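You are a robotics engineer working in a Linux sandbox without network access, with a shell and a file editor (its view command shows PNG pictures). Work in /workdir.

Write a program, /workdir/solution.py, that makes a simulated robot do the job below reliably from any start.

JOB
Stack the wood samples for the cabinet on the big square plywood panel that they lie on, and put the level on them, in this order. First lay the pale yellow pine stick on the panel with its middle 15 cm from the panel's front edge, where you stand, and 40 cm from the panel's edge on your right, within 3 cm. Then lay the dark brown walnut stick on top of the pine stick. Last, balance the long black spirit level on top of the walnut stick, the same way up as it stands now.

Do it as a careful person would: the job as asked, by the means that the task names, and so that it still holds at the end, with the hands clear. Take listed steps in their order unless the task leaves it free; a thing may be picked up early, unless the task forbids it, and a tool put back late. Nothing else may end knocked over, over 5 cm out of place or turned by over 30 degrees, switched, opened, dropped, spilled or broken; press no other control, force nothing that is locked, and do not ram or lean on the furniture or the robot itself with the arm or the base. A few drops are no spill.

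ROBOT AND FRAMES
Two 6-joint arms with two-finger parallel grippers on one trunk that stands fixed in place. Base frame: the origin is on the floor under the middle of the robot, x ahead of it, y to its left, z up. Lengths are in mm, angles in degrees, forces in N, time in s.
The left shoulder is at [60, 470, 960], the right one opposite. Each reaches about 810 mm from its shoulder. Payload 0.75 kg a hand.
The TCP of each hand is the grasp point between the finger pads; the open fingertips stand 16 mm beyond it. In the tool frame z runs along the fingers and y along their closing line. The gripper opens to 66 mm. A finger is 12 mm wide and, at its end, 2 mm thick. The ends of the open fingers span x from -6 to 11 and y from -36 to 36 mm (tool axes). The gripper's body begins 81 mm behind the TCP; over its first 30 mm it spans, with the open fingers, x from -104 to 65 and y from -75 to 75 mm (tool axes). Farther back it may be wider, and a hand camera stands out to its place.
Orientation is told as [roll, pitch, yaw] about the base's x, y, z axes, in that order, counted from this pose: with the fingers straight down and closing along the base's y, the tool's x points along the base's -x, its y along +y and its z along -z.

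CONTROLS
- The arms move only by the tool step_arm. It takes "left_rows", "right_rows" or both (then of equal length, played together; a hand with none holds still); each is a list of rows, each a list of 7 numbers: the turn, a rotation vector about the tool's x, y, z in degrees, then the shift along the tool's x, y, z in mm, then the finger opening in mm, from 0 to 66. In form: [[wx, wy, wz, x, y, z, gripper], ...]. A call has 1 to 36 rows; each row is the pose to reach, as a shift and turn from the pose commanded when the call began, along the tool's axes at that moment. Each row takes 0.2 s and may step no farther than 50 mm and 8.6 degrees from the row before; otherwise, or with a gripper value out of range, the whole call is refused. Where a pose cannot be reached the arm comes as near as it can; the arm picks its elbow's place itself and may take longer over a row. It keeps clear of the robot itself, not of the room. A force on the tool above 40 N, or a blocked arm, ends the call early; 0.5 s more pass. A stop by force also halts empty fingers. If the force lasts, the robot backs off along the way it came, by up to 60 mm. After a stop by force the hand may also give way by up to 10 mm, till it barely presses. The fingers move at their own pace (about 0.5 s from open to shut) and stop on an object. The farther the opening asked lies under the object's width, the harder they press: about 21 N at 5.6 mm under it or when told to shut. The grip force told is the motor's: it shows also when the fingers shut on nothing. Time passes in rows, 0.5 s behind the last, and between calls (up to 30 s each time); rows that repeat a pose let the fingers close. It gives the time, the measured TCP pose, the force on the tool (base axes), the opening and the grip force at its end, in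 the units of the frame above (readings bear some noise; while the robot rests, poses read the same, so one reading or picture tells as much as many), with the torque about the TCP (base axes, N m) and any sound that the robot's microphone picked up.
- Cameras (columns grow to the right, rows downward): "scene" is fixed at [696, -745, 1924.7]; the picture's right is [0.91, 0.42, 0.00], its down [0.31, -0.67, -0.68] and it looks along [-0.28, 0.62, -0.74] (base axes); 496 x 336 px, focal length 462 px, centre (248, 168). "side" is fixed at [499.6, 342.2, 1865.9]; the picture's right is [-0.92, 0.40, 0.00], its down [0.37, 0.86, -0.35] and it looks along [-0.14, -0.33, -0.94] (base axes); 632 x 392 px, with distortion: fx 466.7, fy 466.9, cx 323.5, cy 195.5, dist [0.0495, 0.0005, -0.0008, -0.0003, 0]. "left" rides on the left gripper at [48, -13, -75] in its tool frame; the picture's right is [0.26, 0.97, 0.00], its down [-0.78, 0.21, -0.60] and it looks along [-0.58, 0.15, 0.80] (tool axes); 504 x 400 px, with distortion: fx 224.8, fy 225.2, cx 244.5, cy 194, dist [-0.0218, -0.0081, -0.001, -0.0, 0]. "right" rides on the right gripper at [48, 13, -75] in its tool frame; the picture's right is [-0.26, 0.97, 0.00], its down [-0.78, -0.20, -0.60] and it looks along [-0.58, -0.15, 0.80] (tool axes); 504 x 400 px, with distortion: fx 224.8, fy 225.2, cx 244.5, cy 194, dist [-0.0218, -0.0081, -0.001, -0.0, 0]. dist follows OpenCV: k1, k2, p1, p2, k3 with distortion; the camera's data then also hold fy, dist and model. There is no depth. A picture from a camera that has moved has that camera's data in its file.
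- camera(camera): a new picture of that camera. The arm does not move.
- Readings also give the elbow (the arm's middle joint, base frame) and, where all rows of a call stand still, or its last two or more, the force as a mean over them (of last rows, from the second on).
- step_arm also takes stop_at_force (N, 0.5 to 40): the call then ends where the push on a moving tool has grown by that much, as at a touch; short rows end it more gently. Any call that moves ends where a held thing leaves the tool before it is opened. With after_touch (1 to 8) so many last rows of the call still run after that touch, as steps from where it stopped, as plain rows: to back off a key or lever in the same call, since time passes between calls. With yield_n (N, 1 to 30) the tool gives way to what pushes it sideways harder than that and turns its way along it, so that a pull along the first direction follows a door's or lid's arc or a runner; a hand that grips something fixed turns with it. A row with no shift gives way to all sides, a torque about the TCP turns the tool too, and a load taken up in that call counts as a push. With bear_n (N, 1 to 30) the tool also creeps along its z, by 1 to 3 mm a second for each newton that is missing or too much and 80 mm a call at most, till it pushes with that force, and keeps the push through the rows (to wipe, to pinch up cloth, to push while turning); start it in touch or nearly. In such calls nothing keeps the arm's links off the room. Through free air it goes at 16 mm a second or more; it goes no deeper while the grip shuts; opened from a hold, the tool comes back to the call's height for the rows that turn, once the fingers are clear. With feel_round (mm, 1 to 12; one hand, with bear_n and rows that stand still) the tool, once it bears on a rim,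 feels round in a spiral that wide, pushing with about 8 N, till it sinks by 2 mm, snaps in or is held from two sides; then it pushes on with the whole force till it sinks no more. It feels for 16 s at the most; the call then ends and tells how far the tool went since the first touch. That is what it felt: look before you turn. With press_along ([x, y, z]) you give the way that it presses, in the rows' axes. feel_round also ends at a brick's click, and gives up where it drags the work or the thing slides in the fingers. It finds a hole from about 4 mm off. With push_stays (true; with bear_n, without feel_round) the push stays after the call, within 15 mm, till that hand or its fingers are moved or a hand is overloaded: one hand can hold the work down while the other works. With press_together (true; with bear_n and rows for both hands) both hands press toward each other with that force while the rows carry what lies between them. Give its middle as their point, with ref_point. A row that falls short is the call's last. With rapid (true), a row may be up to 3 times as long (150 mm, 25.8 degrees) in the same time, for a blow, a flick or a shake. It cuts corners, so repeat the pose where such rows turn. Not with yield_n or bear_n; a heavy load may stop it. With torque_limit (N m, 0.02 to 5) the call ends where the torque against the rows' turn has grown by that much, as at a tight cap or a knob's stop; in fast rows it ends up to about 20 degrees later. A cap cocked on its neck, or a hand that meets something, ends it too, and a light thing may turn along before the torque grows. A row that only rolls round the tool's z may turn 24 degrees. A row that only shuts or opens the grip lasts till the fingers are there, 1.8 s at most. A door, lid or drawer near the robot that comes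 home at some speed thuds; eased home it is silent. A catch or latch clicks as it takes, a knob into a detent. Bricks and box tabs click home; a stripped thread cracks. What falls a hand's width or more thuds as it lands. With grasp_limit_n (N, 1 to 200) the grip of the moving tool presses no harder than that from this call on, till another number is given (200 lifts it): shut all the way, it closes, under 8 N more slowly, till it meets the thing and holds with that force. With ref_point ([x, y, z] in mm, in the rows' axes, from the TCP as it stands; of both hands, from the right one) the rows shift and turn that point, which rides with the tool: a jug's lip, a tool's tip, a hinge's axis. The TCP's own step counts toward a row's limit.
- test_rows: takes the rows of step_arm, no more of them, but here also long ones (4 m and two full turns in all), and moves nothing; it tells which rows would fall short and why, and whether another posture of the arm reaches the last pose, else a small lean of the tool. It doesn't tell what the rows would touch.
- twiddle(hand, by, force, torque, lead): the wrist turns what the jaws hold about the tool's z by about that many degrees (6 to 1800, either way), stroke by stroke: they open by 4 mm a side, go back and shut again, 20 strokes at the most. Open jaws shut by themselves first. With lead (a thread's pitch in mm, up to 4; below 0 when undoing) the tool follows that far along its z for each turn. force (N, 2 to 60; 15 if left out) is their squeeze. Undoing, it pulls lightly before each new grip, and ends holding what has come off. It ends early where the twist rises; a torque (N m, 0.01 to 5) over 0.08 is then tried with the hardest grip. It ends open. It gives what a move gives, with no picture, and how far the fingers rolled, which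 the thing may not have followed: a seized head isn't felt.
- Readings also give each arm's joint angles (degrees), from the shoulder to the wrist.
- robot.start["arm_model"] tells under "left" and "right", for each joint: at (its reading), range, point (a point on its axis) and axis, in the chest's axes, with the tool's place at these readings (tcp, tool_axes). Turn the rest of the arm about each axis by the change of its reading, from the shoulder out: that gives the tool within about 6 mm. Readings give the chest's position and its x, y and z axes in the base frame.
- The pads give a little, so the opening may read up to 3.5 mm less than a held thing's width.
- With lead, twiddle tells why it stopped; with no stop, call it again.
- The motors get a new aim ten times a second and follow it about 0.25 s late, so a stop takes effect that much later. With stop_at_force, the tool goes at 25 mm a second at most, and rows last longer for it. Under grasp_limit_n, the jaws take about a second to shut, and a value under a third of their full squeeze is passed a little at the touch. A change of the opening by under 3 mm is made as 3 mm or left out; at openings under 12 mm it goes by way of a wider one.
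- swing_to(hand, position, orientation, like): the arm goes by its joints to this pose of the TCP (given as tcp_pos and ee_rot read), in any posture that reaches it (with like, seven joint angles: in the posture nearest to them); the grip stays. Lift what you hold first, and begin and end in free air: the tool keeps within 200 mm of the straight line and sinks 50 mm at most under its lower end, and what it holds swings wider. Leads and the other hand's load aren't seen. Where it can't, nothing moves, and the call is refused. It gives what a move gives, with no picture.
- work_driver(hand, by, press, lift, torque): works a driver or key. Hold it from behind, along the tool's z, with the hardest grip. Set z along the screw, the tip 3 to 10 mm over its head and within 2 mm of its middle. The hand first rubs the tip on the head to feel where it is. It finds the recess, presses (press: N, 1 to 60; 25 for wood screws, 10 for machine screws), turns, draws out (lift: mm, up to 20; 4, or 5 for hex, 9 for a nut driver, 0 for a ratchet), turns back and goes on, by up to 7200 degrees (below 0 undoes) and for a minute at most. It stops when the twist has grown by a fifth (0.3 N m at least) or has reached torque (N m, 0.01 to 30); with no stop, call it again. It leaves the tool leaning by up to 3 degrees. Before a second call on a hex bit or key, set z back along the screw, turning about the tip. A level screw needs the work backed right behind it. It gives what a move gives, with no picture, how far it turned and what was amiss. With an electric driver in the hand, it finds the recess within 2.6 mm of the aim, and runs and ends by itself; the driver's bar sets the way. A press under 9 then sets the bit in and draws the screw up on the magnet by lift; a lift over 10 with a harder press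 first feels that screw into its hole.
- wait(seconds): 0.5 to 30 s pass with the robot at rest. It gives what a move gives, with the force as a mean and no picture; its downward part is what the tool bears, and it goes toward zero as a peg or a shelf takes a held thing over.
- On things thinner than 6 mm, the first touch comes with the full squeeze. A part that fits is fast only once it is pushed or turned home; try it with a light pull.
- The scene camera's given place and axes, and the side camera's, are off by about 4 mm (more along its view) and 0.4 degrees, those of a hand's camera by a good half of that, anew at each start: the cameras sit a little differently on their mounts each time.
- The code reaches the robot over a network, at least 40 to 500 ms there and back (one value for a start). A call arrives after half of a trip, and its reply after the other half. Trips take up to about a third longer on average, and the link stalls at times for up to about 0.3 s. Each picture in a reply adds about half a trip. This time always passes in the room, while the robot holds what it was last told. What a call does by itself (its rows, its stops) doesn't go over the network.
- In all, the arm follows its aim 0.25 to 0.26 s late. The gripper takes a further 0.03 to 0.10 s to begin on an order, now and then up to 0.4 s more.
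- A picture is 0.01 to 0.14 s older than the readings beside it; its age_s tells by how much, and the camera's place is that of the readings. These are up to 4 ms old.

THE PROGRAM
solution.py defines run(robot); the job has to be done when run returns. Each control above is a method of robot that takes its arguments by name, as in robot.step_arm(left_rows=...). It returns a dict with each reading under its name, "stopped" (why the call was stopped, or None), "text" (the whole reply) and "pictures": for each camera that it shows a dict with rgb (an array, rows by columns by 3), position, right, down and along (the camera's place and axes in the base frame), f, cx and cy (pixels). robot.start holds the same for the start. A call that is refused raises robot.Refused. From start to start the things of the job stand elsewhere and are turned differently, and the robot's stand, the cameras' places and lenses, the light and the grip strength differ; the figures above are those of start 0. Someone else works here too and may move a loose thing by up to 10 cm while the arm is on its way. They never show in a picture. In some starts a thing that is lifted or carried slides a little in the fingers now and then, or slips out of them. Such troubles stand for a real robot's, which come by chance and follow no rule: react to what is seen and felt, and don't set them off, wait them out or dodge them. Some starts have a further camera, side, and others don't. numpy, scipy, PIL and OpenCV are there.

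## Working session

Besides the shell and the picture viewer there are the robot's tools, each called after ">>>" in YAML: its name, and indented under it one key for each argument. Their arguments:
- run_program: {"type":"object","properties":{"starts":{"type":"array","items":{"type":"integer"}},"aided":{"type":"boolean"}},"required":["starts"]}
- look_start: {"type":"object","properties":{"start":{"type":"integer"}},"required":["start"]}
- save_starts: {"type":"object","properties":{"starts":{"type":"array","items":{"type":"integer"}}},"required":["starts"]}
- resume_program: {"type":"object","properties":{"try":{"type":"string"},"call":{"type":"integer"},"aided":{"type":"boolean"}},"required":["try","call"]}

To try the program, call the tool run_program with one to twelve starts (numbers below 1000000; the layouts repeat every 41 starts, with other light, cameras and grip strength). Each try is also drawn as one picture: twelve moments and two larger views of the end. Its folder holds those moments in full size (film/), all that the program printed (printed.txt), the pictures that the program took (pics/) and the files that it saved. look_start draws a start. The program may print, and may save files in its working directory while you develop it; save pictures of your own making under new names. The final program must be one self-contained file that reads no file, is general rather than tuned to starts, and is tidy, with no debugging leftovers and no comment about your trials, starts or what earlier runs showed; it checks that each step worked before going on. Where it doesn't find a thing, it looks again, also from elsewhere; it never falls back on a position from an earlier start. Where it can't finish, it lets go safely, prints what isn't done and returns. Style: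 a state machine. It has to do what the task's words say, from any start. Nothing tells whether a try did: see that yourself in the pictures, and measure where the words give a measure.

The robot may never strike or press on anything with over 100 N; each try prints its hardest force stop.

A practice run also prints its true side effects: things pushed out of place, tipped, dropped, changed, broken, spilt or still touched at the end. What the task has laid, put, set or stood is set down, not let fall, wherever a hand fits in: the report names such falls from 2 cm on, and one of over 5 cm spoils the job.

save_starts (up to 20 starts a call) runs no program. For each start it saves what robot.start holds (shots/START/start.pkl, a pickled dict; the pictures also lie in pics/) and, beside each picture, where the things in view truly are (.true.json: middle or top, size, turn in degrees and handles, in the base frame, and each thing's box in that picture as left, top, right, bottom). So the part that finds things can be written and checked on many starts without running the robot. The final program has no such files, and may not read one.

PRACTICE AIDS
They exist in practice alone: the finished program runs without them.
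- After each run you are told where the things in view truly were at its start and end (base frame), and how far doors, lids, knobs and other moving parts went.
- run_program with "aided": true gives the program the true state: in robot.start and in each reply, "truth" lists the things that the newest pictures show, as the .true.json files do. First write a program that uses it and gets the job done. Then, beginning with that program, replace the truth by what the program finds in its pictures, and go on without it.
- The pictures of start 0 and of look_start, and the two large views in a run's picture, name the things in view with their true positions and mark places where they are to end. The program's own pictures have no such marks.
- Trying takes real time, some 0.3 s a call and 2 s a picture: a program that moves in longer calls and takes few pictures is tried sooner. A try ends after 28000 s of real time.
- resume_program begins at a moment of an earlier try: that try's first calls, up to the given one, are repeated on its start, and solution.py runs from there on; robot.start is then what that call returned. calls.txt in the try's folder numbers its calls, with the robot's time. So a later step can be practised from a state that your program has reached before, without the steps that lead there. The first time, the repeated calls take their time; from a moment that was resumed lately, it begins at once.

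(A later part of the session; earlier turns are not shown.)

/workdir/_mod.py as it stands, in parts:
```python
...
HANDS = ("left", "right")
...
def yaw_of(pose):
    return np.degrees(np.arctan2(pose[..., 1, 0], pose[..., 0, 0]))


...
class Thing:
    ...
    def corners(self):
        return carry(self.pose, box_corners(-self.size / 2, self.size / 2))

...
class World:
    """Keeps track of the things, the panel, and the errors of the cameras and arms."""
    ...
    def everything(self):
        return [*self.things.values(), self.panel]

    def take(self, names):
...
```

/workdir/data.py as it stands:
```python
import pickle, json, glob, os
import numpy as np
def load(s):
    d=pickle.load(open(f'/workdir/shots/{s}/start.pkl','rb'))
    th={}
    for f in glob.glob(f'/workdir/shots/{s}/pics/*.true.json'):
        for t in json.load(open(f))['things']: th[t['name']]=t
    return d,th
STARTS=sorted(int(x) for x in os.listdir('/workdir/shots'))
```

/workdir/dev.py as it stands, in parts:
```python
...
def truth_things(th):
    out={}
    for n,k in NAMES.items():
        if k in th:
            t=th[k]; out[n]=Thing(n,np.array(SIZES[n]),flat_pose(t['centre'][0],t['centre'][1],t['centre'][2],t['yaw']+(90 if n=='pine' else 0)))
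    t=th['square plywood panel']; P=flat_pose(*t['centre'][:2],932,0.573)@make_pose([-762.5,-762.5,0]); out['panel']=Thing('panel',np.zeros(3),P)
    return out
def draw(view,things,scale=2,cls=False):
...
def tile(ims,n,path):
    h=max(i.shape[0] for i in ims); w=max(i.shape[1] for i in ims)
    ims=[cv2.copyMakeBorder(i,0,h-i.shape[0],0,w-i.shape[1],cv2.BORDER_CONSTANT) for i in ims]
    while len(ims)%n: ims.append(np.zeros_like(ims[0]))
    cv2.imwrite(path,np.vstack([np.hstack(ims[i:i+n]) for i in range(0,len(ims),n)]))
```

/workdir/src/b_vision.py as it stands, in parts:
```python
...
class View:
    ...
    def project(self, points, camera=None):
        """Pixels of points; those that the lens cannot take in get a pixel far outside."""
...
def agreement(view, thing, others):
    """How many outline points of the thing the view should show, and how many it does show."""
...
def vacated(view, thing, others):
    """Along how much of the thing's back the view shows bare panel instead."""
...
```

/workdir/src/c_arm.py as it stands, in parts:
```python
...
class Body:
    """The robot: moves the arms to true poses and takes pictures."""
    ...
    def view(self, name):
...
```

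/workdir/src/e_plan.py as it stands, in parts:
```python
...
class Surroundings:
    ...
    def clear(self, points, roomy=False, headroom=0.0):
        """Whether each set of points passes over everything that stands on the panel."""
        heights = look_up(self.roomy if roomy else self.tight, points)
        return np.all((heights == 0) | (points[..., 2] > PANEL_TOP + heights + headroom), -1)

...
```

```bash
cd /workdir && cut -c1-260 runs/009_start26/trace.txt
```

```text
cameras ['scene', 'side']
SURVEY 
   #1 t2 l n5 g66 [221.8, 602.1, 1151.0] [-0.7, 0.5, 0.1] F [8.7, 6.0, 10.5] w 65.9 0.0   
   #2 t4 r n7 g66 [218.4, -598.0, 1149.9] [0.7, 0.0, -0.1] F [-5.0, 6.3, -8.4] w 65.9 0.1   
 SURVEY[0] 2.5s corner True goal [ 399.0 -431.4] p(315,-149,955|0.1) w(406,-644,947|104.2) l(532,-480,955|91.8)  TRUTH p(322,-146,955|0.0 t0.0) w(411,-642,947|-76.0 t0.0) l(538,-479,955|-88.0 t0.0)
PLAN 
 PLAN 1.0s
    pine R lift s0 p0 r0 o66/66 (314,-148,0)->(398,-431,20) z26 c1.2
    walnut R lift s0 p0 r0 o62/62 (405,-643,-75)->(398,-431,20) z71 c1.3
    level R lift s0 p0 r0 o54/54 (531,-480,91)->(398,-431,20) z102 c1.2
APPROACH 
   #5 t10 r n8 g66 [274.4, -341.0, 1106.0] [-0.5, 0.3, 0.2] F [-8.1, -7.2, -8.3] w 65.9 0.1   
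   #6 t12 r n7 g66 [318.2, -147.3, 1044.2] [0.0, -0.6, 0.0] F [2.9, 2.2, 8.1] w 65.9 0.1   
 LOOK[1] 0.4s [] err [-2.3  0.7 -1.4 -2.4 -2.3  4.1] sd [1.2 1.2 0.6 0.8 0.5 0.2] p(315,-149,955|0.5) w(406,-644,947|104.2) l(532,-481,955|91.8)  TRUTH p(322,-146,955|0.0 t0.0) w(411,-642,947|-76.0 t0.0) l(538,-479,955|-88.0 t0.0)
   #10 t14 r n4 g66 [316.3, -147.9, 1005.8] [2.0, 2.0, -3.2] F [3.0, 3.6, 5.5] w 65.9 0.0   
 LOOK[2] 0.3s [] err [-3.7 -0.1 -2.0 -1.9 -2.8  4.3] sd [0.8 1.3 0.3 0.5 0.3 0.2] p(315,-148,955|0.3) w(406,-644,947|104.2) l(532,-481,955|91.8)  TRUTH p(322,-146,955|0.0 t0.0) w(411,-642,947|-76.0 t0.0) l(538,-479,955|-88.0 t0.0)
GRASP 
   #12 t16 r n4 g66 [319.0, -148.0, 980.6] [2.0, 2.8, -4.1] F [1.2, 2.8, 7.0] w 65.9 0.1   
   #13 t18 r n4 g66 [318.8, -148.5, 965.8] [1.9, 2.9, -4.2] F [2.2, 2.5, 7.1] w 65.9 0.1   
   #14 t19 r n4 g0 [318.5, -148.4, 965.2] [2.0, 3.0, -4.3] F [1.0, 2.8, 7.3] w 38.4 32.9   
CARRY [ 18.0 294.5   0.1   0.2  -0.0 -20.0]
   #15 t21 r n4 g0 [317.0, -150.3, 982.8] [0.6, 4.1, -4.1] F [-5.3, -6.6, -9.5] w 38.4 33.1   
   #16 t22 r n2 g0 [319.9, -148.3, 989.6] [1.0, 3.6, -4.5] F [1.5, 0.2, -8.5] w 38.4 33.6   
   #17 t23 r n2 g0 [320.2, -147.2, 999.7] [2.6, 2.6, -4.5] F [12.0, 12.4, 0.5] w 38.4 33.0   
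 LOOK[3] 0.4s [] err [-3.9 -0.5 -2.4 -1.7 -2.8  4.4] sd [0.8 1.0 0.9 0.5 0.3 0.2] p(319,-146,990|-0.4) w(406,-644,947|104.1) l(532,-481,955|91.8)  TRUTH p(324,-144,990|-1.0 t1.0) w(411,-642,947|-76.0 t0.0) l(538,-479,955|-88.0 t0.0)
      off [ 22.1 295.2  35.2   0.8  -0.4 -20.4] in hand [-2.5 -1.4 -1.9  0.2 -0.0  0.2]
   #21 t26 r n6 g0 [345.9, -241.0, 999.5] [3.1, 2.5, 2.4] F [13.6, 10.5, 1.3] w 38.4 33.2   
   #22 t28 r n6 g0 [375.1, -337.4, 995.5] [3.5, 2.3, 9.1] F [15.4, 5.8, 2.4] w 38.4 32.8   
   #23 t30 r n6 g0 [397.6, -434.7, 996.2] [3.3, 1.6, 15.7] F [-9.6, -0.3, -8.9] w 38.4 33.0   
LINE_UP [-3.7 -0.4 30.9  0.6 -0.5 -0.2]
 LOOK[4] 0.5s [] err [-4.6 -2.9 -0.9 -3.2 -1.0  4.6] sd [1.4 1.2 0.8 0.4 0.3 0.6] p(395,-435,988|19.9) w(406,-645,947|104.0) l(532,-480,955|91.8)  TRUTH p(399,-436,988|20.0 t1.0) w(411,-642,947|-76.0 t0.0) l(538,-479,955|-88.0 t0.0)
      off [-5.0 -2.5 32.7 -0.3  1.7 -0.0] in hand [-2.8 -1.4 -2.0  0.2 -0.1  0.2]
   #27 t32 r n3 g0 [404.4, -431.9, 987.5] [3.1, -0.9, 15.9] F [0.7, -0.5, 4.4] w 38.4 33.3   
   #28 t33 r n2 g0 [401.4, -430.0, 980.2] [3.7, -0.4, 15.7] F [2.8, -0.5, 5.7] w 38.4 32.8   
 LOOK[5] 0.3s [] err [-4.8 -2.7 -1.3 -3.3 -1.1  4.6] sd [1.7 1.4 1.1 0.3 0.4 0.6] p(399,-430,971|20.1) w(406,-645,947|104.0) l(532,-480,955|91.7)  TRUTH p(403,-431,971|20.0 t1.0) w(411,-642,947|-76.0 t0.0) l(538,-479,955|-88.0 t0.0)
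      off [ 0.4  0.9 16.5  0.0 -0.4  0.1] in hand [-2.9 -1.3 -2.0  0.3 -0.1  0.3]
SET_DOWN [ 0.4  0.9 16.5  0.0 -0.4  0.1]
   #30 t35 r n3 g0 [401.3, -429.8, 975.8] [3.8, 0.0, 15.7] F [0.5, 0.2, 4.5] w 38.4 32.4   
   #31 t36 r n3 g0 [401.3, -430.4, 972.1] [3.8, 0.0, 15.7] F [0.8, 1.2, 5.7] w 38.4 33.4   
   #32 t37 r n3 g0 [401.9, -431.1, 968.1] [3.8, 0.0, 15.7] F [1.9, 1.1, 5.0] w 38.4 33.0   
   #33 t38 r n3 g0 [401.9, -431.7, 963.8] [3.8, 0.0, 15.8] F [3.0, 1.2, 6.8] w 38.4 32.7   
   #34 t40 r n3 g0 [402.3, -431.9, 963.3] [3.7, -0.3, 15.7] F [6.1, -0.3, 18.8] w 38.4 33.0   
   #35 t41 r n3 g0 [402.3, -431.9, 963.2] [3.6, -0.7, 15.7] F [4.7, -0.2, 22.9] w 38.4 32.7   
RELEASE [ 0.6 -1.2 -1.0 -0.1 -0.7  0.1]
   #36 t43 r n4 g66 [401.3, -432.2, 956.2] [3.7, -0.3, 15.6] F [1.0, 0.1, 4.4] w 65.9 0.1   
   #37 t45 r n7 g66 [399.4, -432.1, 984.8] [4.2, 1.9, 15.7] F [-0.5, -0.7, -8.9] w 65.9 0.1   
   #38 t46 r n3 g66 [401.4, -433.1, 999.7] [3.6, 0.1, 15.7] F [-0.2, -0.4, -9.6] w 65.9 0.0   
SURVEY 
   #39 t48 r n6 g66 [400.7, -433.1, 1068.0] [3.6, 0.0, 15.8] F [1.1, -0.6, -9.4] w 65.9 0.1   
   #40 t50 r n8 g66 [221.6, -597.6, 1151.5] [4.6, -0.1, -4.7] F [0.8, 1.5, -9.0] w 65.9 0.0   
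 SURVEY[6] 0.7s corner True goal [ 398.9 -431.4] p(397,-434,955|20.4) w(406,-644,947|104.1) l(532,-480,955|91.8)  TRUTH p(404,-433,955|20.0 t0.0) w(411,-642,947|-76.0 t0.0) l(538,-479,955|-88.0 t0.0)
PLAN 
 PLAN 1.2s
    walnut R lift s0 p0 r0 o62/62 (405,-643,-75)->(396,-434,20) z71 c1.3
    level R lift s0 p0 r0 o54/54 (531,-480,91)->(396,-434,20) z102 c1.2
APPROACH 
   #43 t56 r n13 g62 [410.1, -642.5, 1046.7] [0.7, 2.6, -80.4] F [2.1, -1.9, 7.5] w 62.0 0.0   
 LOOK[7] 0.6s [] err [-8.0 -4.9 -0.8 -3.4  0.4  4.2] sd [1.0 1.8 0.4 0.3 0.3 0.3] p(397,-434,955|20.3) w(405,-643,947|-75.8) l(532,-480,955|91.9)  TRUTH p(404,-433,955|20.0 t0.0) w(411,-642,947|-76.0 t0.0) l(538,-479,955|-88.0 t0.0)
   #47 t59 r n5 g62 [414.6, -638.8, 989.5] [0.7, 3.1, -80.1] F [1.8, -1.9, 7.0] w 62.0 0.1   
 LOOK[8] 0.3s [] err [-8.2 -2.6  0.2 -3.3  0.4  4.5] sd [1.5 1.8 0.4 0.3 0.3 0.4] p(397,-434,955|20.3) w(406,-642,947|-76.1) l(532,-480,955|91.9)  TRUTH p(404,-433,955|20.0 t0.0) w(411,-642,947|-76.0 t0.0) l(538,-479,955|-88.0 t0.0)
GRASP 
   #49 t60 r n4 g62 [414.4, -639.1, 970.7] [1.0, 2.9, -80.4] F [2.9, 0.0, 7.0] w 62.0 0.0   
   #50 t62 r n4 g62 [413.9, -639.3, 957.8] [1.0, 2.9, -80.6] F [2.6, -1.6, 6.6] w 62.0 0.1   
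   #51 t64 r n4 g0 [413.9, -639.3, 957.3] [1.2, 3.2, -80.6] F [-3.5, 3.0, 3.7] w 31.2 33.3   
CARRY [ -63.8 -198.1  -45.9    0.1   -0.1  -96.5]
   #52 t66 r n7 g0 [413.4, -639.1, 1014.0] [-1.0, 4.9, -80.5] F [-1.0, 0.7, -9.8] w 31.2 33.0   
   #53 t67 r n3 g0 [413.4, -639.3, 1033.1] [1.3, 3.1, -80.9] F [-0.5, 0.3, -9.7] w 31.2 32.9   
 LOOK[9] 0.7s [] err [-8.6 -2.8 -0.5 -3.6  0.3  4.2] sd [0.8 1.4 0.3 0.3 0.2 0.3] p(397,-434,955|20.3) w(407,-645,1022|-76.9) l(532,-480,955|91.8)  TRUTH p(404,-433,955|20.0 t0.0) w(412,-642,1023|-77.0 t0.0) l(538,-479,955|-88.0 t0.0)
      off [ -63.9 -200.6   29.1    0.1   -0.6  -97.2] in hand [-3.0 -1.4 -0.2 -0.1 -0.0  0.1]
   #57 t70 r n6 g0 [413.9, -610.5, 1036.7] [2.4, 2.2, -66.5] F [15.8, -7.4, 3.8] w 31.2 32.9   
   #58 t72 r n6 g0 [411.0, -577.1, 1033.4] [2.8, 2.1, -51.4] F [14.3, -4.9, 1.2] w 31.2 32.9   
   #59 t74 r n6 g0 [407.0, -546.2, 1031.4] [2.9, 1.6, -36.7] F [13.2, -4.1, 1.3] w 31.2 33.3   
   #60 t76 r n6 g0 [407.5, -514.0, 1032.1] [3.2, 0.9, -22.2] F [12.4, -2.6, 1.0] w 31.2 32.5   
   #61 t78 r n6 g0 [405.0, -484.1, 1031.2] [3.5, -0.3, -7.3] F [15.0, -2.3, 2.8] w 31.2 33.0   
   #62 t79 r n5 g0 [403.9, -458.6, 1031.0] [3.5, -0.7, 4.6] F [15.9, -0.8, 3.9] w 31.2 33.0   
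   #63 t81 r n5 g0 [402.4, -433.8, 1030.4] [3.0, -1.3, 15.9] F [10.3, 0.2, 0.7] w 31.2 33.4   
LINE_UP [-0.6  0.3 26.2 -0.2  0.1 -0.3]
 LOOK[10] 0.5s [] err [-5.6 -5.3  3.0 -3.6 -0.3  4.1] sd [2.2 1.2 2.5 1.0 1.0 0.5] p(397,-435,955|20.3) w(399,-436,1023|20.0) l(532,-480,955|91.8)  TRUTH p(404,-433,955|20.0 t0.0) w(404,-435,1020|20.0 t2.0) l(538,-479,955|-88.0 t0.0)
      off [ 2.0 -2.7 29.9 -0.3 -0.5 -0.3] in hand [-3.1 -1.3  0.0 -0.1  0.1  0.2]
   #67 t83 r n3 g0 [400.2, -431.7, 1018.7] [3.0, -1.3, 16.4] F [12.0, 0.6, 3.5] w 31.2 33.2   
 LOOK[11] 0.2s [] err [-5.7 -5.3  2.9 -3.6 -0.3  4.1] sd [2.5 1.7 2.6 0.7 1.0 0.6] p(397,-435,955|20.3) w(397,-435,1011|20.3) l(532,-480,955|91.8)  TRUTH p(404,-433,955|20.0 t0.0) w(402,-433,1008|21.0 t2.0) l(538,-479,955|-88.0 t0.0)
      off [ 0.3 -0.3 17.9 -0.4 -0.4  0.1] in hand [-2.8 -1.4 -0.1 -0.0 -0.0  0.2]
SET_DOWN [ 0.3 -0.3 17.9 -0.4 -0.4  0.1]
   #69 t85 r n3 g0 [399.6, -430.3, 1017.1] [3.6, -1.4, 16.8] F [8.4, 1.4, 4.2] w 31.2 33.5   
   #70 t86 r n3 g0 [399.7, -431.0, 1015.2] [3.3, -1.4, 16.5] F [7.6, 0.5, 4.6] w 31.2 32.6   
   #71 t88 r n3 g0 [400.0, -431.3, 1014.7] [3.2, -1.5, 16.4] F [2.4, 1.0, 5.7] w 31.2 33.0   
   #72 t89 r n3 g0 [400.3, -432.5, 1010.3] [3.4, -0.8, 16.1] F [-2.6, 1.0, 1.8] w 31.2 32.9   
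   #73 t90 r n3 g0 [400.1, -432.4, 1006.6] [3.6, -0.8, 16.1] F [1.6, 0.0, 5.5] w 31.2 33.0   
   #74 t91 r n3 g0 [400.0, -432.4, 1004.1] [3.6, -0.8, 16.1] F [3.6, 0.2, 10.8] w 31.2 32.9   
   #75 t92 r n3 g0 [400.4, -432.4, 1003.9] [3.5, -1.2, 16.1] F [6.7, 0.9, 19.5] w 31.2 32.9   
   #76 t94 r n3 g0 [400.8, -432.3, 1003.5] [3.3, -1.9, 16.0] F [5.4, -0.2, 24.5] w 31.2 33.0   
RELEASE [ 0.6 -0.9  2.7 -0.2 -1.0 -0.3]
   #77 t95 r n4 g62 [399.5, -432.1, 995.6] [3.7, -0.8, 16.0] F [1.4, 0.1, 6.4] w 62.2 0.2   
   #78 t97 r n6 g62 [398.0, -432.1, 1019.2] [4.1, 0.8, 16.4] F [-4.2, 0.7, -8.0] w 62.2 0.1   
   #79 t98 r n3 g62 [400.2, -432.2, 1027.6] [3.7, -0.2, 15.9] F [1.1, -0.6, -6.6] w 62.2 0.0   
SURVEY 
   #80 t100 r n4 g62 [400.2, -432.3, 1068.7] [3.7, -0.5, 16.0] F [-1.6, -0.5, -8.3] w 62.2 0.0   
   #81 t102 r n8 g62 [222.4, -595.1, 1147.5] [5.1, -0.4, -4.3] F [1.3, 0.2, -8.8] w 62.2 0.1   
 SURVEY[12] 0.4s corner True goal [ 398.9 -431.4] p(395,-435,955|20.4) w(397,-434,993|20.4) l(532,-480,955|91.8)  TRUTH p(404,-433,955|20.0 t0.0) w(402,-433,993|20.0 t0.0) l(538,-479,955|-88.0 t0.0)
PLAN 
 PLAN 0.8s
    level R lift s0 p0 r0 o54/54 (531,-480,91)->(396,-434,20) z102 c1.2
APPROACH 
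   #84 t106 r n8 g54 [403.2, -525.4, 1115.2] [2.0, -2.4, 49.2] F [-14.7, 1.9, -9.8] w 54.2 0.1   
   #85 t108 r n8 g54 [543.3, -475.8, 1034.3] [0.7, -3.4, 87.3] F [12.5, -0.9, 8.2] w 54.2 0.0   
 LOOK[13] 0.5s [] err [-5.0 -5.9  8.9 -5.2 -0.9  3.5] sd [1.0 0.9 1.1 0.3 0.7 0.2] p(395,-435,955|20.0) w(396,-434,993|20.5) l(532,-480,955|91.9)  TRUTH p(404,-433,955|20.0 t0.0) w(402,-433,993|20.0 t0.0) l(538,-479,955|-88.0 t0.0)
   #89 t111 r n4 g54 [536.6, -473.8, 985.3] [2.1, -5.2, 89.0] F [24.6, 0.1, 4.0] w 54.2 0.1   
   #90 t112 r n3 g54 [535.4, -473.9, 994.8] [1.1, -5.1, 88.6] F [13.9, -1.8, -0.6] w 54.2 0.0   
 LOOK[14] 0.2s [] err [-4.7 -8.1  7.4 -5.2 -1.3  3.5] sd [1.2 1.2 0.7 0.2 0.5 0.3] p(395,-435,955|19.8) w(394,-432,993|20.8) l(534,-480,955|91.8)  TRUTH p(404,-433,955|20.0 t0.0) w(402,-433,993|20.0 t0.0) l(538,-479,955|-88.0 t0.0)
GRASP 
   #92 t114 r n4 g54 [538.4, -474.0, 981.0] [0.0, -5.1, 88.0] F [13.4, -1.5, 5.0] w 54.2 0.1   
   #93 t116 r n6 g54 [538.8, -471.2, 966.3] [0.2, -5.4, 88.1] F [3.0, -1.7, 5.4] w 54.2 0.1   
   #94 t117 r n2 g54 [538.2, -471.2, 957.1] [1.4, -5.4, 88.4] F [-3.2, 0.7, 2.4] w 54.2 0.1   
   #95 t119 r n4 g0 [538.2, -471.3, 956.8] [1.3, -5.4, 88.2] F [6.5, -0.8, 8.6] w 23.7 33.2   
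CARRY [113.5 -94.7 -76.8  -0.0  -0.0  71.0]
   #96 t121 r n9 g0 [536.7, -471.9, 1054.8] [2.4, -5.2, 88.4] F [-26.5, 1.0, -15.5] w 23.7 32.8   
   #97 t122 r n2 g0 [538.5, -471.3, 1063.0] [1.7, -5.3, 87.9] F [-16.8, 0.7, -10.0] w 23.7 32.9   
 LOOK[15] 0.5s [] err [-5.4 -4.5  4.5 -4.6 -1.3  2.7] sd [0.6 1.0 0.9 0.2 0.4 0.2] p(396,-436,955|19.8) w(395,-434,993|20.6) l(534,-479,1062|90.5)  TRUTH p(404,-433,955|20.0 t0.0) w(402,-433,993|20.0 t0.0) l(539,-479,1061|-90.0 t0.0)
      off [114.0 -90.7  30.3   0.3   0.2  69.8] in hand [ 3.1  0.6 -4.1  0.1 -0.6  0.2]
   #101 t125 r n6 g0 [515.6, -462.2, 1048.8] [4.4, -4.5, 73.6] F [26.2, -1.7, 4.4] w 23.7 33.3   
   #102 t127 r n6 g0 [481.6, -452.7, 1064.8] [3.3, -4.1, 58.5] F [22.7, -1.1, 3.6] w 23.7 33.4   
   #103 t129 r n6 g0 [453.3, -444.0, 1065.3] [4.4, -3.0, 44.2] F [20.6, -0.7, 3.9] w 23.7 32.8   
   #104 t131 r n6 g0 [426.3, -434.4, 1064.1] [4.5, -2.1, 29.8] F [18.2, 0.0, 1.0] w 23.7 32.9   
   #105 t132 r n5 g0 [401.4, -426.9, 1064.0] [4.7, -1.1, 17.9] F [17.3, -0.3, 2.9] w 23.7 33.2   
LINE_UP [-1.3  1.3 30.7 -0.2 -0.2 -0.1]
 LOOK[16] 0.6s ['pine'] err [-5.4 -4.5  4.5 -4.6 -1.3  2.7] sd [0.6 1.0 0.9 0.2 0.4 0.2] p(396,-435,955|20.0) w(395,-435,993|20.6) l(389,-431,1061|20.8)  TRUTH p(404,-433,955|20.0 t0.0) w(402,-433,993|20.0 t0.0) l(395,-431,1062|-159.0 t1.0)
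      off [-4.8  5.7 29.2 -0.1  0.4  0.2] in hand [ 3.1  0.6 -4.1  0.1 -0.6  0.2]
UPSET not where it was: pine
RECOVER [-4.8  5.7 29.2 -0.1  0.4  0.2]
   #109 t135 r n4 g54 [400.0, -426.8, 1067.7] [4.7, -1.7, 17.9] F [11.4, 1.4, 2.9] w 53.8 0.0   
SURVEY 
   #110 t137 r n7 g54 [394.9, -427.9, 1149.5] [4.4, -3.0, 18.0] F [-14.2, -0.9, -13.3] w 53.8 0.0   
   #111 t139 r n7 g54 [229.4, -595.6, 1146.7] [5.1, 1.3, -2.9] F [9.1, -5.9, 8.0] w 53.8 0.0   
 SURVEY[17] 2.0s corner True goal [ 398.9 -431.4]   TRUTH p(404,-432,955|20.0 t0.0) w(400,-429,993|22.0 t0.0) l(384,-429,1031|-157.0 t0.0)
SEARCH 
   #114 t144 r n6 g54 [259.8, -443.0, 1235.3] [4.4, -0.7, 22.3] F [-8.7, -1.7, -15.0] w 53.8 0.0   
 SURVEY[18] 1.8s corner True goal [ 399.0 -431.5]   TRUTH p(404,-432,955|20.0 t0.0) w(400,-429,993|22.0 t0.0) l(384,-429,1031|-157.0 t0.0)
   #118 t148 r n6 g54 [221.6, -587.3, 1161.4] [2.9, 1.4, -2.2] F [6.6, -2.8, 10.0] w 53.8 0.0   
SEARCH 
   #119 t150 l n7 g66 [298.7, 400.1, 1240.6] [0.5, -0.4, -35.2] F [-11.2, 4.6, -19.9] w 65.9 0.1   
 SURVEY[19] 2.3s corner True goal [ 399.0 -431.5]   TRUTH p(404,-432,955|20.0 t0.0) w(400,-429,993|22.0 t0.0) l(384,-429,1031|-157.0 t0.0)
   #123 t155 l n7 g66 [230.4, 600.8, 1150.2] [-0.6, -2.8, 0.4] F [10.0, 6.5, 11.9] w 65.9 0.0   
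SEARCH 
   #124 t157 r n10 g54 [330.5, -325.7, 1235.3] [1.9, -1.0, 40.6] F [-12.2, -6.1, -18.2] w 53.8 0.1  ['row 8 (row 8: joint 5 at its end (1 is at the shoulder); short by 9.0 mm and 1.0 degrees)'] 
UPSET the right arm stopped: right hand out of reach, approached as far as the arm can
RECOVER 
   #125 t159 r n4 g54 [331.1, -325.2, 1236.0] [1.9, -1.1, 40.6] F [-11.8, -6.6, -17.6] w 53.8 0.0   
SURVEY 
   #126 t161 r n9 g54 [223.1, -589.2, 1156.7] [3.1, 1.1, -1.8] F [7.4, -3.8, 11.2] w 53.8 0.1   
 SURVEY[20] 1.6s corner True goal [ 398.9 -431.4]   TRUTH p(404,-432,955|20.0 t0.0) w(400,-429,993|22.0 t0.0) l(384,-429,1031|-157.0 t0.0)
SEARCH 
   #129 t165 r n5 g54 [223.6, -524.2, 1226.4] [2.0, 1.2, -13.5] F [-6.6, 0.8, -14.8] w 53.8 0.0  ['row 4 (row 4: joint 5 at its end (1 is at the shoulder); short by 29.0 mm and 4.0 degrees)'] 
UPSET the right arm stopped: right hand out of reach, approached as far as the arm can
RECOVER 
   #130 t166 r n4 g54 [223.7, -524.1, 1226.7] [2.0, 1.1, -13.5] F [-5.3, 1.1, -13.3] w 53.8 0.0   
SURVEY 
   #131 t168 r n4 g54 [222.9, -587.0, 1159.6] [3.0, 1.1, -2.2] F [6.4, -3.7, 9.8] w 53.8 0.1   
 SURVEY[21] 1.6s corner True goal [ 398.9 -431.4]   TRUTH p(404,-432,955|20.0 t0.0) w(400,-429,993|22.0 t0.0) l(384,-429,1031|-157.0 t0.0)
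SEARCH 
   #134 t171 l n6 g66 [266.0, 468.7, 1243.5] [0.5, -4.2, 0.1] F [-9.5, 1.6, -17.8] w 65.9 0.0   
 SURVEY[22] 1.8s corner True goal [ 399.0 -431.4]   TRUTH p(404,-432,955|20.0 t0.0) w(400,-429,993|22.0 t0.0) l(384,-429,1031|-157.0 t0.0)
   #138 t176 l n6 g66 [231.9, 603.0, 1153.0] [0.3, -3.7, 0.6] F [7.0, 3.7, 10.8] w 65.9 0.1   
SEARCH 
   #139 t177 r n6 g54 [251.2, -454.9, 1234.5] [2.0, -0.3, 19.8] F [-7.3, -2.0, -15.3] w 53.8 0.0  ['row 5 (row 5: joint 5 at its end (1 is at the shoulder); short by 25.0 mm and 3.0 degrees)'] 
UPSET the right arm stopped: right hand out of reach, approached as far as the arm can
RECOVER 
   #140 t179 r n4 g54 [251.3, -454.7, 1234.8] [1.9, -0.3, 19.8] F [-8.5, -1.8, -14.0] w 53.8 0.1   
SURVEY 
   #141 t180 r n5 g54 [221.7, -584.7, 1160.5] [3.0, 0.9, -1.9] F [5.3, -1.1, 8.8] w 53.8 0.2   
 SURVEY[23] 1.6s corner True goal [ 399.0 -431.4]   TRUTH p(404,-432,955|20.0 t0.0) w(400,-429,993|22.0 t0.0) l(384,-429,1031|-157.0 t0.0)
SEARCH 
   #144 t184 l n7 g66 [307.1, 398.7, 1240.2] [2.7, -3.0, -35.0] F [-11.0, 4.1, -19.4] w 65.9 0.2   
 SURVEY[24] 2.2s corner True goal [ 399.0 -431.4]   TRUTH p(404,-432,955|20.0 t0.0) w(400,-429,993|22.0 t0.0) l(384,-429,1031|-157.0 t0.0)
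   #148 t189 l n7 g66 [231.6, 601.1, 1151.1] [-0.3, -3.2, 0.3] F [8.3, 5.9, 10.8] w 65.9 0.2   
SEARCH 
   #149 t192 r n10 g54 [331.4, -325.1, 1235.0] [2.0, -0.9, 41.0] F [-12.9, -6.8, -18.8] w 53.8 0.1  ['row 8 (row 8: joint 5 at its end (1 is at the shoulder); short by 6.0 mm and 1.0 degrees)'] 
UPSET the right arm stopped: right hand out of reach, approached as far as the arm can
RECOVER 
   #150 t193 r n4 g54 [331.9, -324.6, 1235.1] [2.1, -0.9, 41.2] F [-11.6, -6.8, -17.0] w 53.8 0.1   
SURVEY 
   #151 t195 r n9 g54 [223.5, -586.9, 1158.3] [3.1, 0.9, -2.0] F [6.6, -3.7, 9.2] w 53.8 0.1   
 SURVEY[25] 2.3s corner True goal [ 399.0 -431.4]   TRUTH p(404,-432,955|20.0 t0.0) w(400,-429,993|22.0 t0.0) l(384,-429,1031|-157.0 t0.0)
SEARCH 
   #154 t200 r n5 g54 [223.6, -522.3, 1226.6] [2.1, 1.3, -13.7] F [-6.9, 1.3, -15.6] w 53.8 0.1  ['row 4 (row 4: joint 5 at its end (1 is at the shoulder); short by 27.0 mm and 3.0 degrees)'] 
UPSET the right arm stopped: right hand out of reach, approached as far as the arm can
RECOVER 
   #155 t201 r n4 g54 [223.7, -522.2, 1227.0] [2.1, 1.3, -13.7] F [-6.6, 0.2, -13.9] w 53.8 0.0   
SURVEY 
   #156 t202 r n4 g54 [223.3, -587.1, 1160.1] [2.8, 1.2, -1.9] F [8.2, -4.3, 9.4] w 53.8 0.0   
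 SURVEY[26] 2.3s corner True goal [ 399.0 -431.4]   TRUTH p(404,-432,955|20.0 t0.0) w(400,-429,993|22.0 t0.0) l(384,-429,1031|-157.0 t0.0)
SEARCH 
   #159 t207 l n6 g66 [266.3, 468.6, 1243.2] [0.5, -4.3, 0.0] F [-9.1, 1.6, -18.3] w 65.9 0.0   
 SURVEY[27] 2.9s corner True goal [ 399.0 -431.4]   TRUTH p(404,-432,955|20.0 t0.0) w(400,-429,993|22.0 t0.0) l(384,-429,1031|-157.0 t0.0)
   #163 t212 l n6 g66 [232.1, 601.1, 1149.9] [-0.3, -3.5, 0.6] F [9.1, 4.6, 10.7] w 65.9 0.1   
SEARCH 
GIVE_UP 
END moves 3 upsets 6
```

View /workdir/runs/009_start26/film.png

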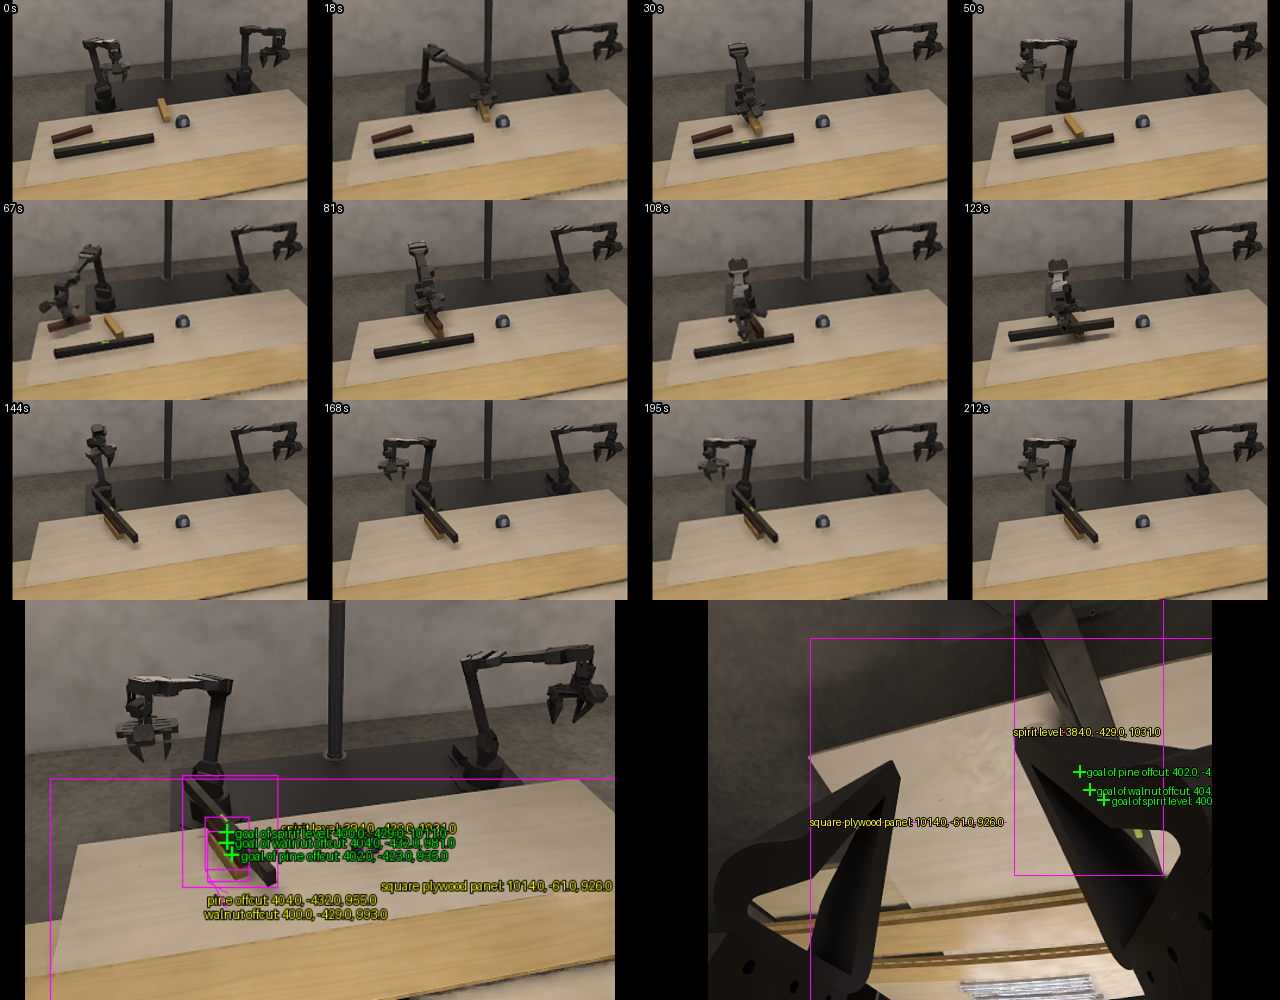

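```bash
cd /workdir && cat > replay.py <<'EOF'
import sys,pickle
from dev import *
np.set_printoptions(precision=1,suppress=True,linewidth=200)
class Replayer:
    def __init__(s,log,n,cams=None):
        s.start=dict(log[0][2]); s.log=log; s.n=n
        if cams: s.start['pictures']={k:v for k,v in s.start['pictures'].items() if k in cams or k in HANDS}
    def camera(s,camera):
        for name,k,r in s.log[s.n:]:
            if name!='camera': break
            if k['camera']==camera: s.last=r; return r
        raise KeyError(camera)
_cache={}
def loaded(run):
    if run not in _cache:
        _cache.clear(); _cache[run]=(pickle.load(open(f'runs/{run}/log.pkl','rb')),pickle.load(open(f'runs/{run}/snaps.pkl','rb')))
    return _cache[run]
def true_things(log,n):
    known={}
    for i,(name,k,r) in enumerate(log):
        if i>=n and name!='camera': break
        if 'truth' in r: known.update({t['name']:t for t in r['truth']})
    return truth_things(known) if known else None
def restore(run,i):
    log,snaps=loaded(run); name,n,a,k,S=snaps[i]
    cams=eval(open(f'runs/{run}/trace.txt').readline()[8:])
    b=Body(Replayer(log,n,cams)); w=World(b)
    w.things={nm:Thing(nm,sz.copy(),p.copy()) for nm,(sz,p) in S['things'].items()}
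    w.panel=None if S['panel'] is None else Thing('panel',np.zeros(3),S['panel'].copy()); w.corner_seen=S['corner_seen']; w.mounts=dict(S['mounts'])
    for h,d in S['arms'].items():
        for kk,v in d.items(): setattr(b.arms[h],kk,w.things.get(v) if kk=='held' else v)
    w.views=[]; take=w.take
    def take2(names):
        v=take(names); w.views=v; w.clears=[x.clear.copy() for x in v]; w.cls=[{k:c.copy() for k,c in x.classes.items()} for x in v]; return v
    w.take=take2
    a=[b.arms.get(x,x) if isinstance(x,str) else x for x in a]
    def go():
        r=getattr(w,name)(*a,**k)
        for v,c,cl in zip(w.views,w.clears,w.cls): v.clear=c; v.classes=cl
        return r
    return w,go,true_things(log,n),name
def crop(view,im,things,scale,pad=30):
    if view.name in HANDS: return cv2.resize(im,None,fx=1.25/scale,fy=1.25/scale,interpolation=cv2.INTER_AREA)
    px=np.vstack([view.project(t.corners()) for t in things if t.name!='panel']); px=px[px[:,0]>-1e3]
    if not len(px): return im
    lo=np.maximum((px.min(0)-pad)*scale,0).astype(int); hi=((px.max(0)+pad)*scale).astype(int)
    im=im[lo[1]:hi[1],lo[0]:hi[0]]
    f=min(1,630/max(im.shape[1],1),500/max(im.shape[0],1))
    return cv2.resize(im,None,fx=f,fy=f,interpolation=cv2.INTER_AREA) if im.size else np.zeros((5,5,3),np.uint8)
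def show(run,idx,use_truth=False,cls=True):
    ims=[];n=0
    for i in idx:
        w,go,T,name=restore(run,i); r=go()
        if use_truth: w.things={k:v for k,v in T.items() if k!='panel'}
        print(i,name,r,{n:(t.middle,round(float(yaw_of(t.pose)),1)) for n,t in w.things.items()})
        for nme,t in w.things.items():
            print('   ',nme,[(v.name,agreement(v,t,w.everything()).round().tolist(),vacated(v,t,w.everything())) for v in w.views])
        th=w.everything(); ref=list(w.things.values()) or list(T.values())
        for c in ((False,True) if cls else (False,)):
            row=[crop(v,draw(v,th,3,c),ref,3) for v in w.views]; ims+=row+[np.zeros((5,5,3),np.uint8)]*(3-len(row))
    tile(ims,3,'v/a.png')
if __name__=='__main__':
    show(sys.argv[1],[int(x) for x in sys.argv[2].split(',')],'truth' in sys.argv,'nocls' not in sys.argv)
EOF
python replay.py 009_start26 16
```

```text
16 look ['pine'] {'pine': (array([ 395.9, -434.9,  954.9]), 20.0), 'walnut': (array([ 395.3, -434.6,  993.4]), 20.6), 'level': (array([ 388.8, -430.9, 1061. ]), 20.8)}
    pine [('right', [31.0, 0.0], np.float64(0.0)), ('scene', [13.0, 13.0], np.float64(0.0)), ('side', [2.0, 2.0], np.float64(0.0))]
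    walnut [('right', [0.0, 0.0], np.float64(0.0)), ('scene', [13.0, 13.0], np.float64(0.0)), ('side', [5.0, 4.0], np.float64(0.0))]
    level [('right', [144.0, 87.0], np.float64(0.0)), ('scene', [17.0, 12.0], np.float64(0.0)), ('side', [10.0, 10.0], np.float64(0.0))]
```

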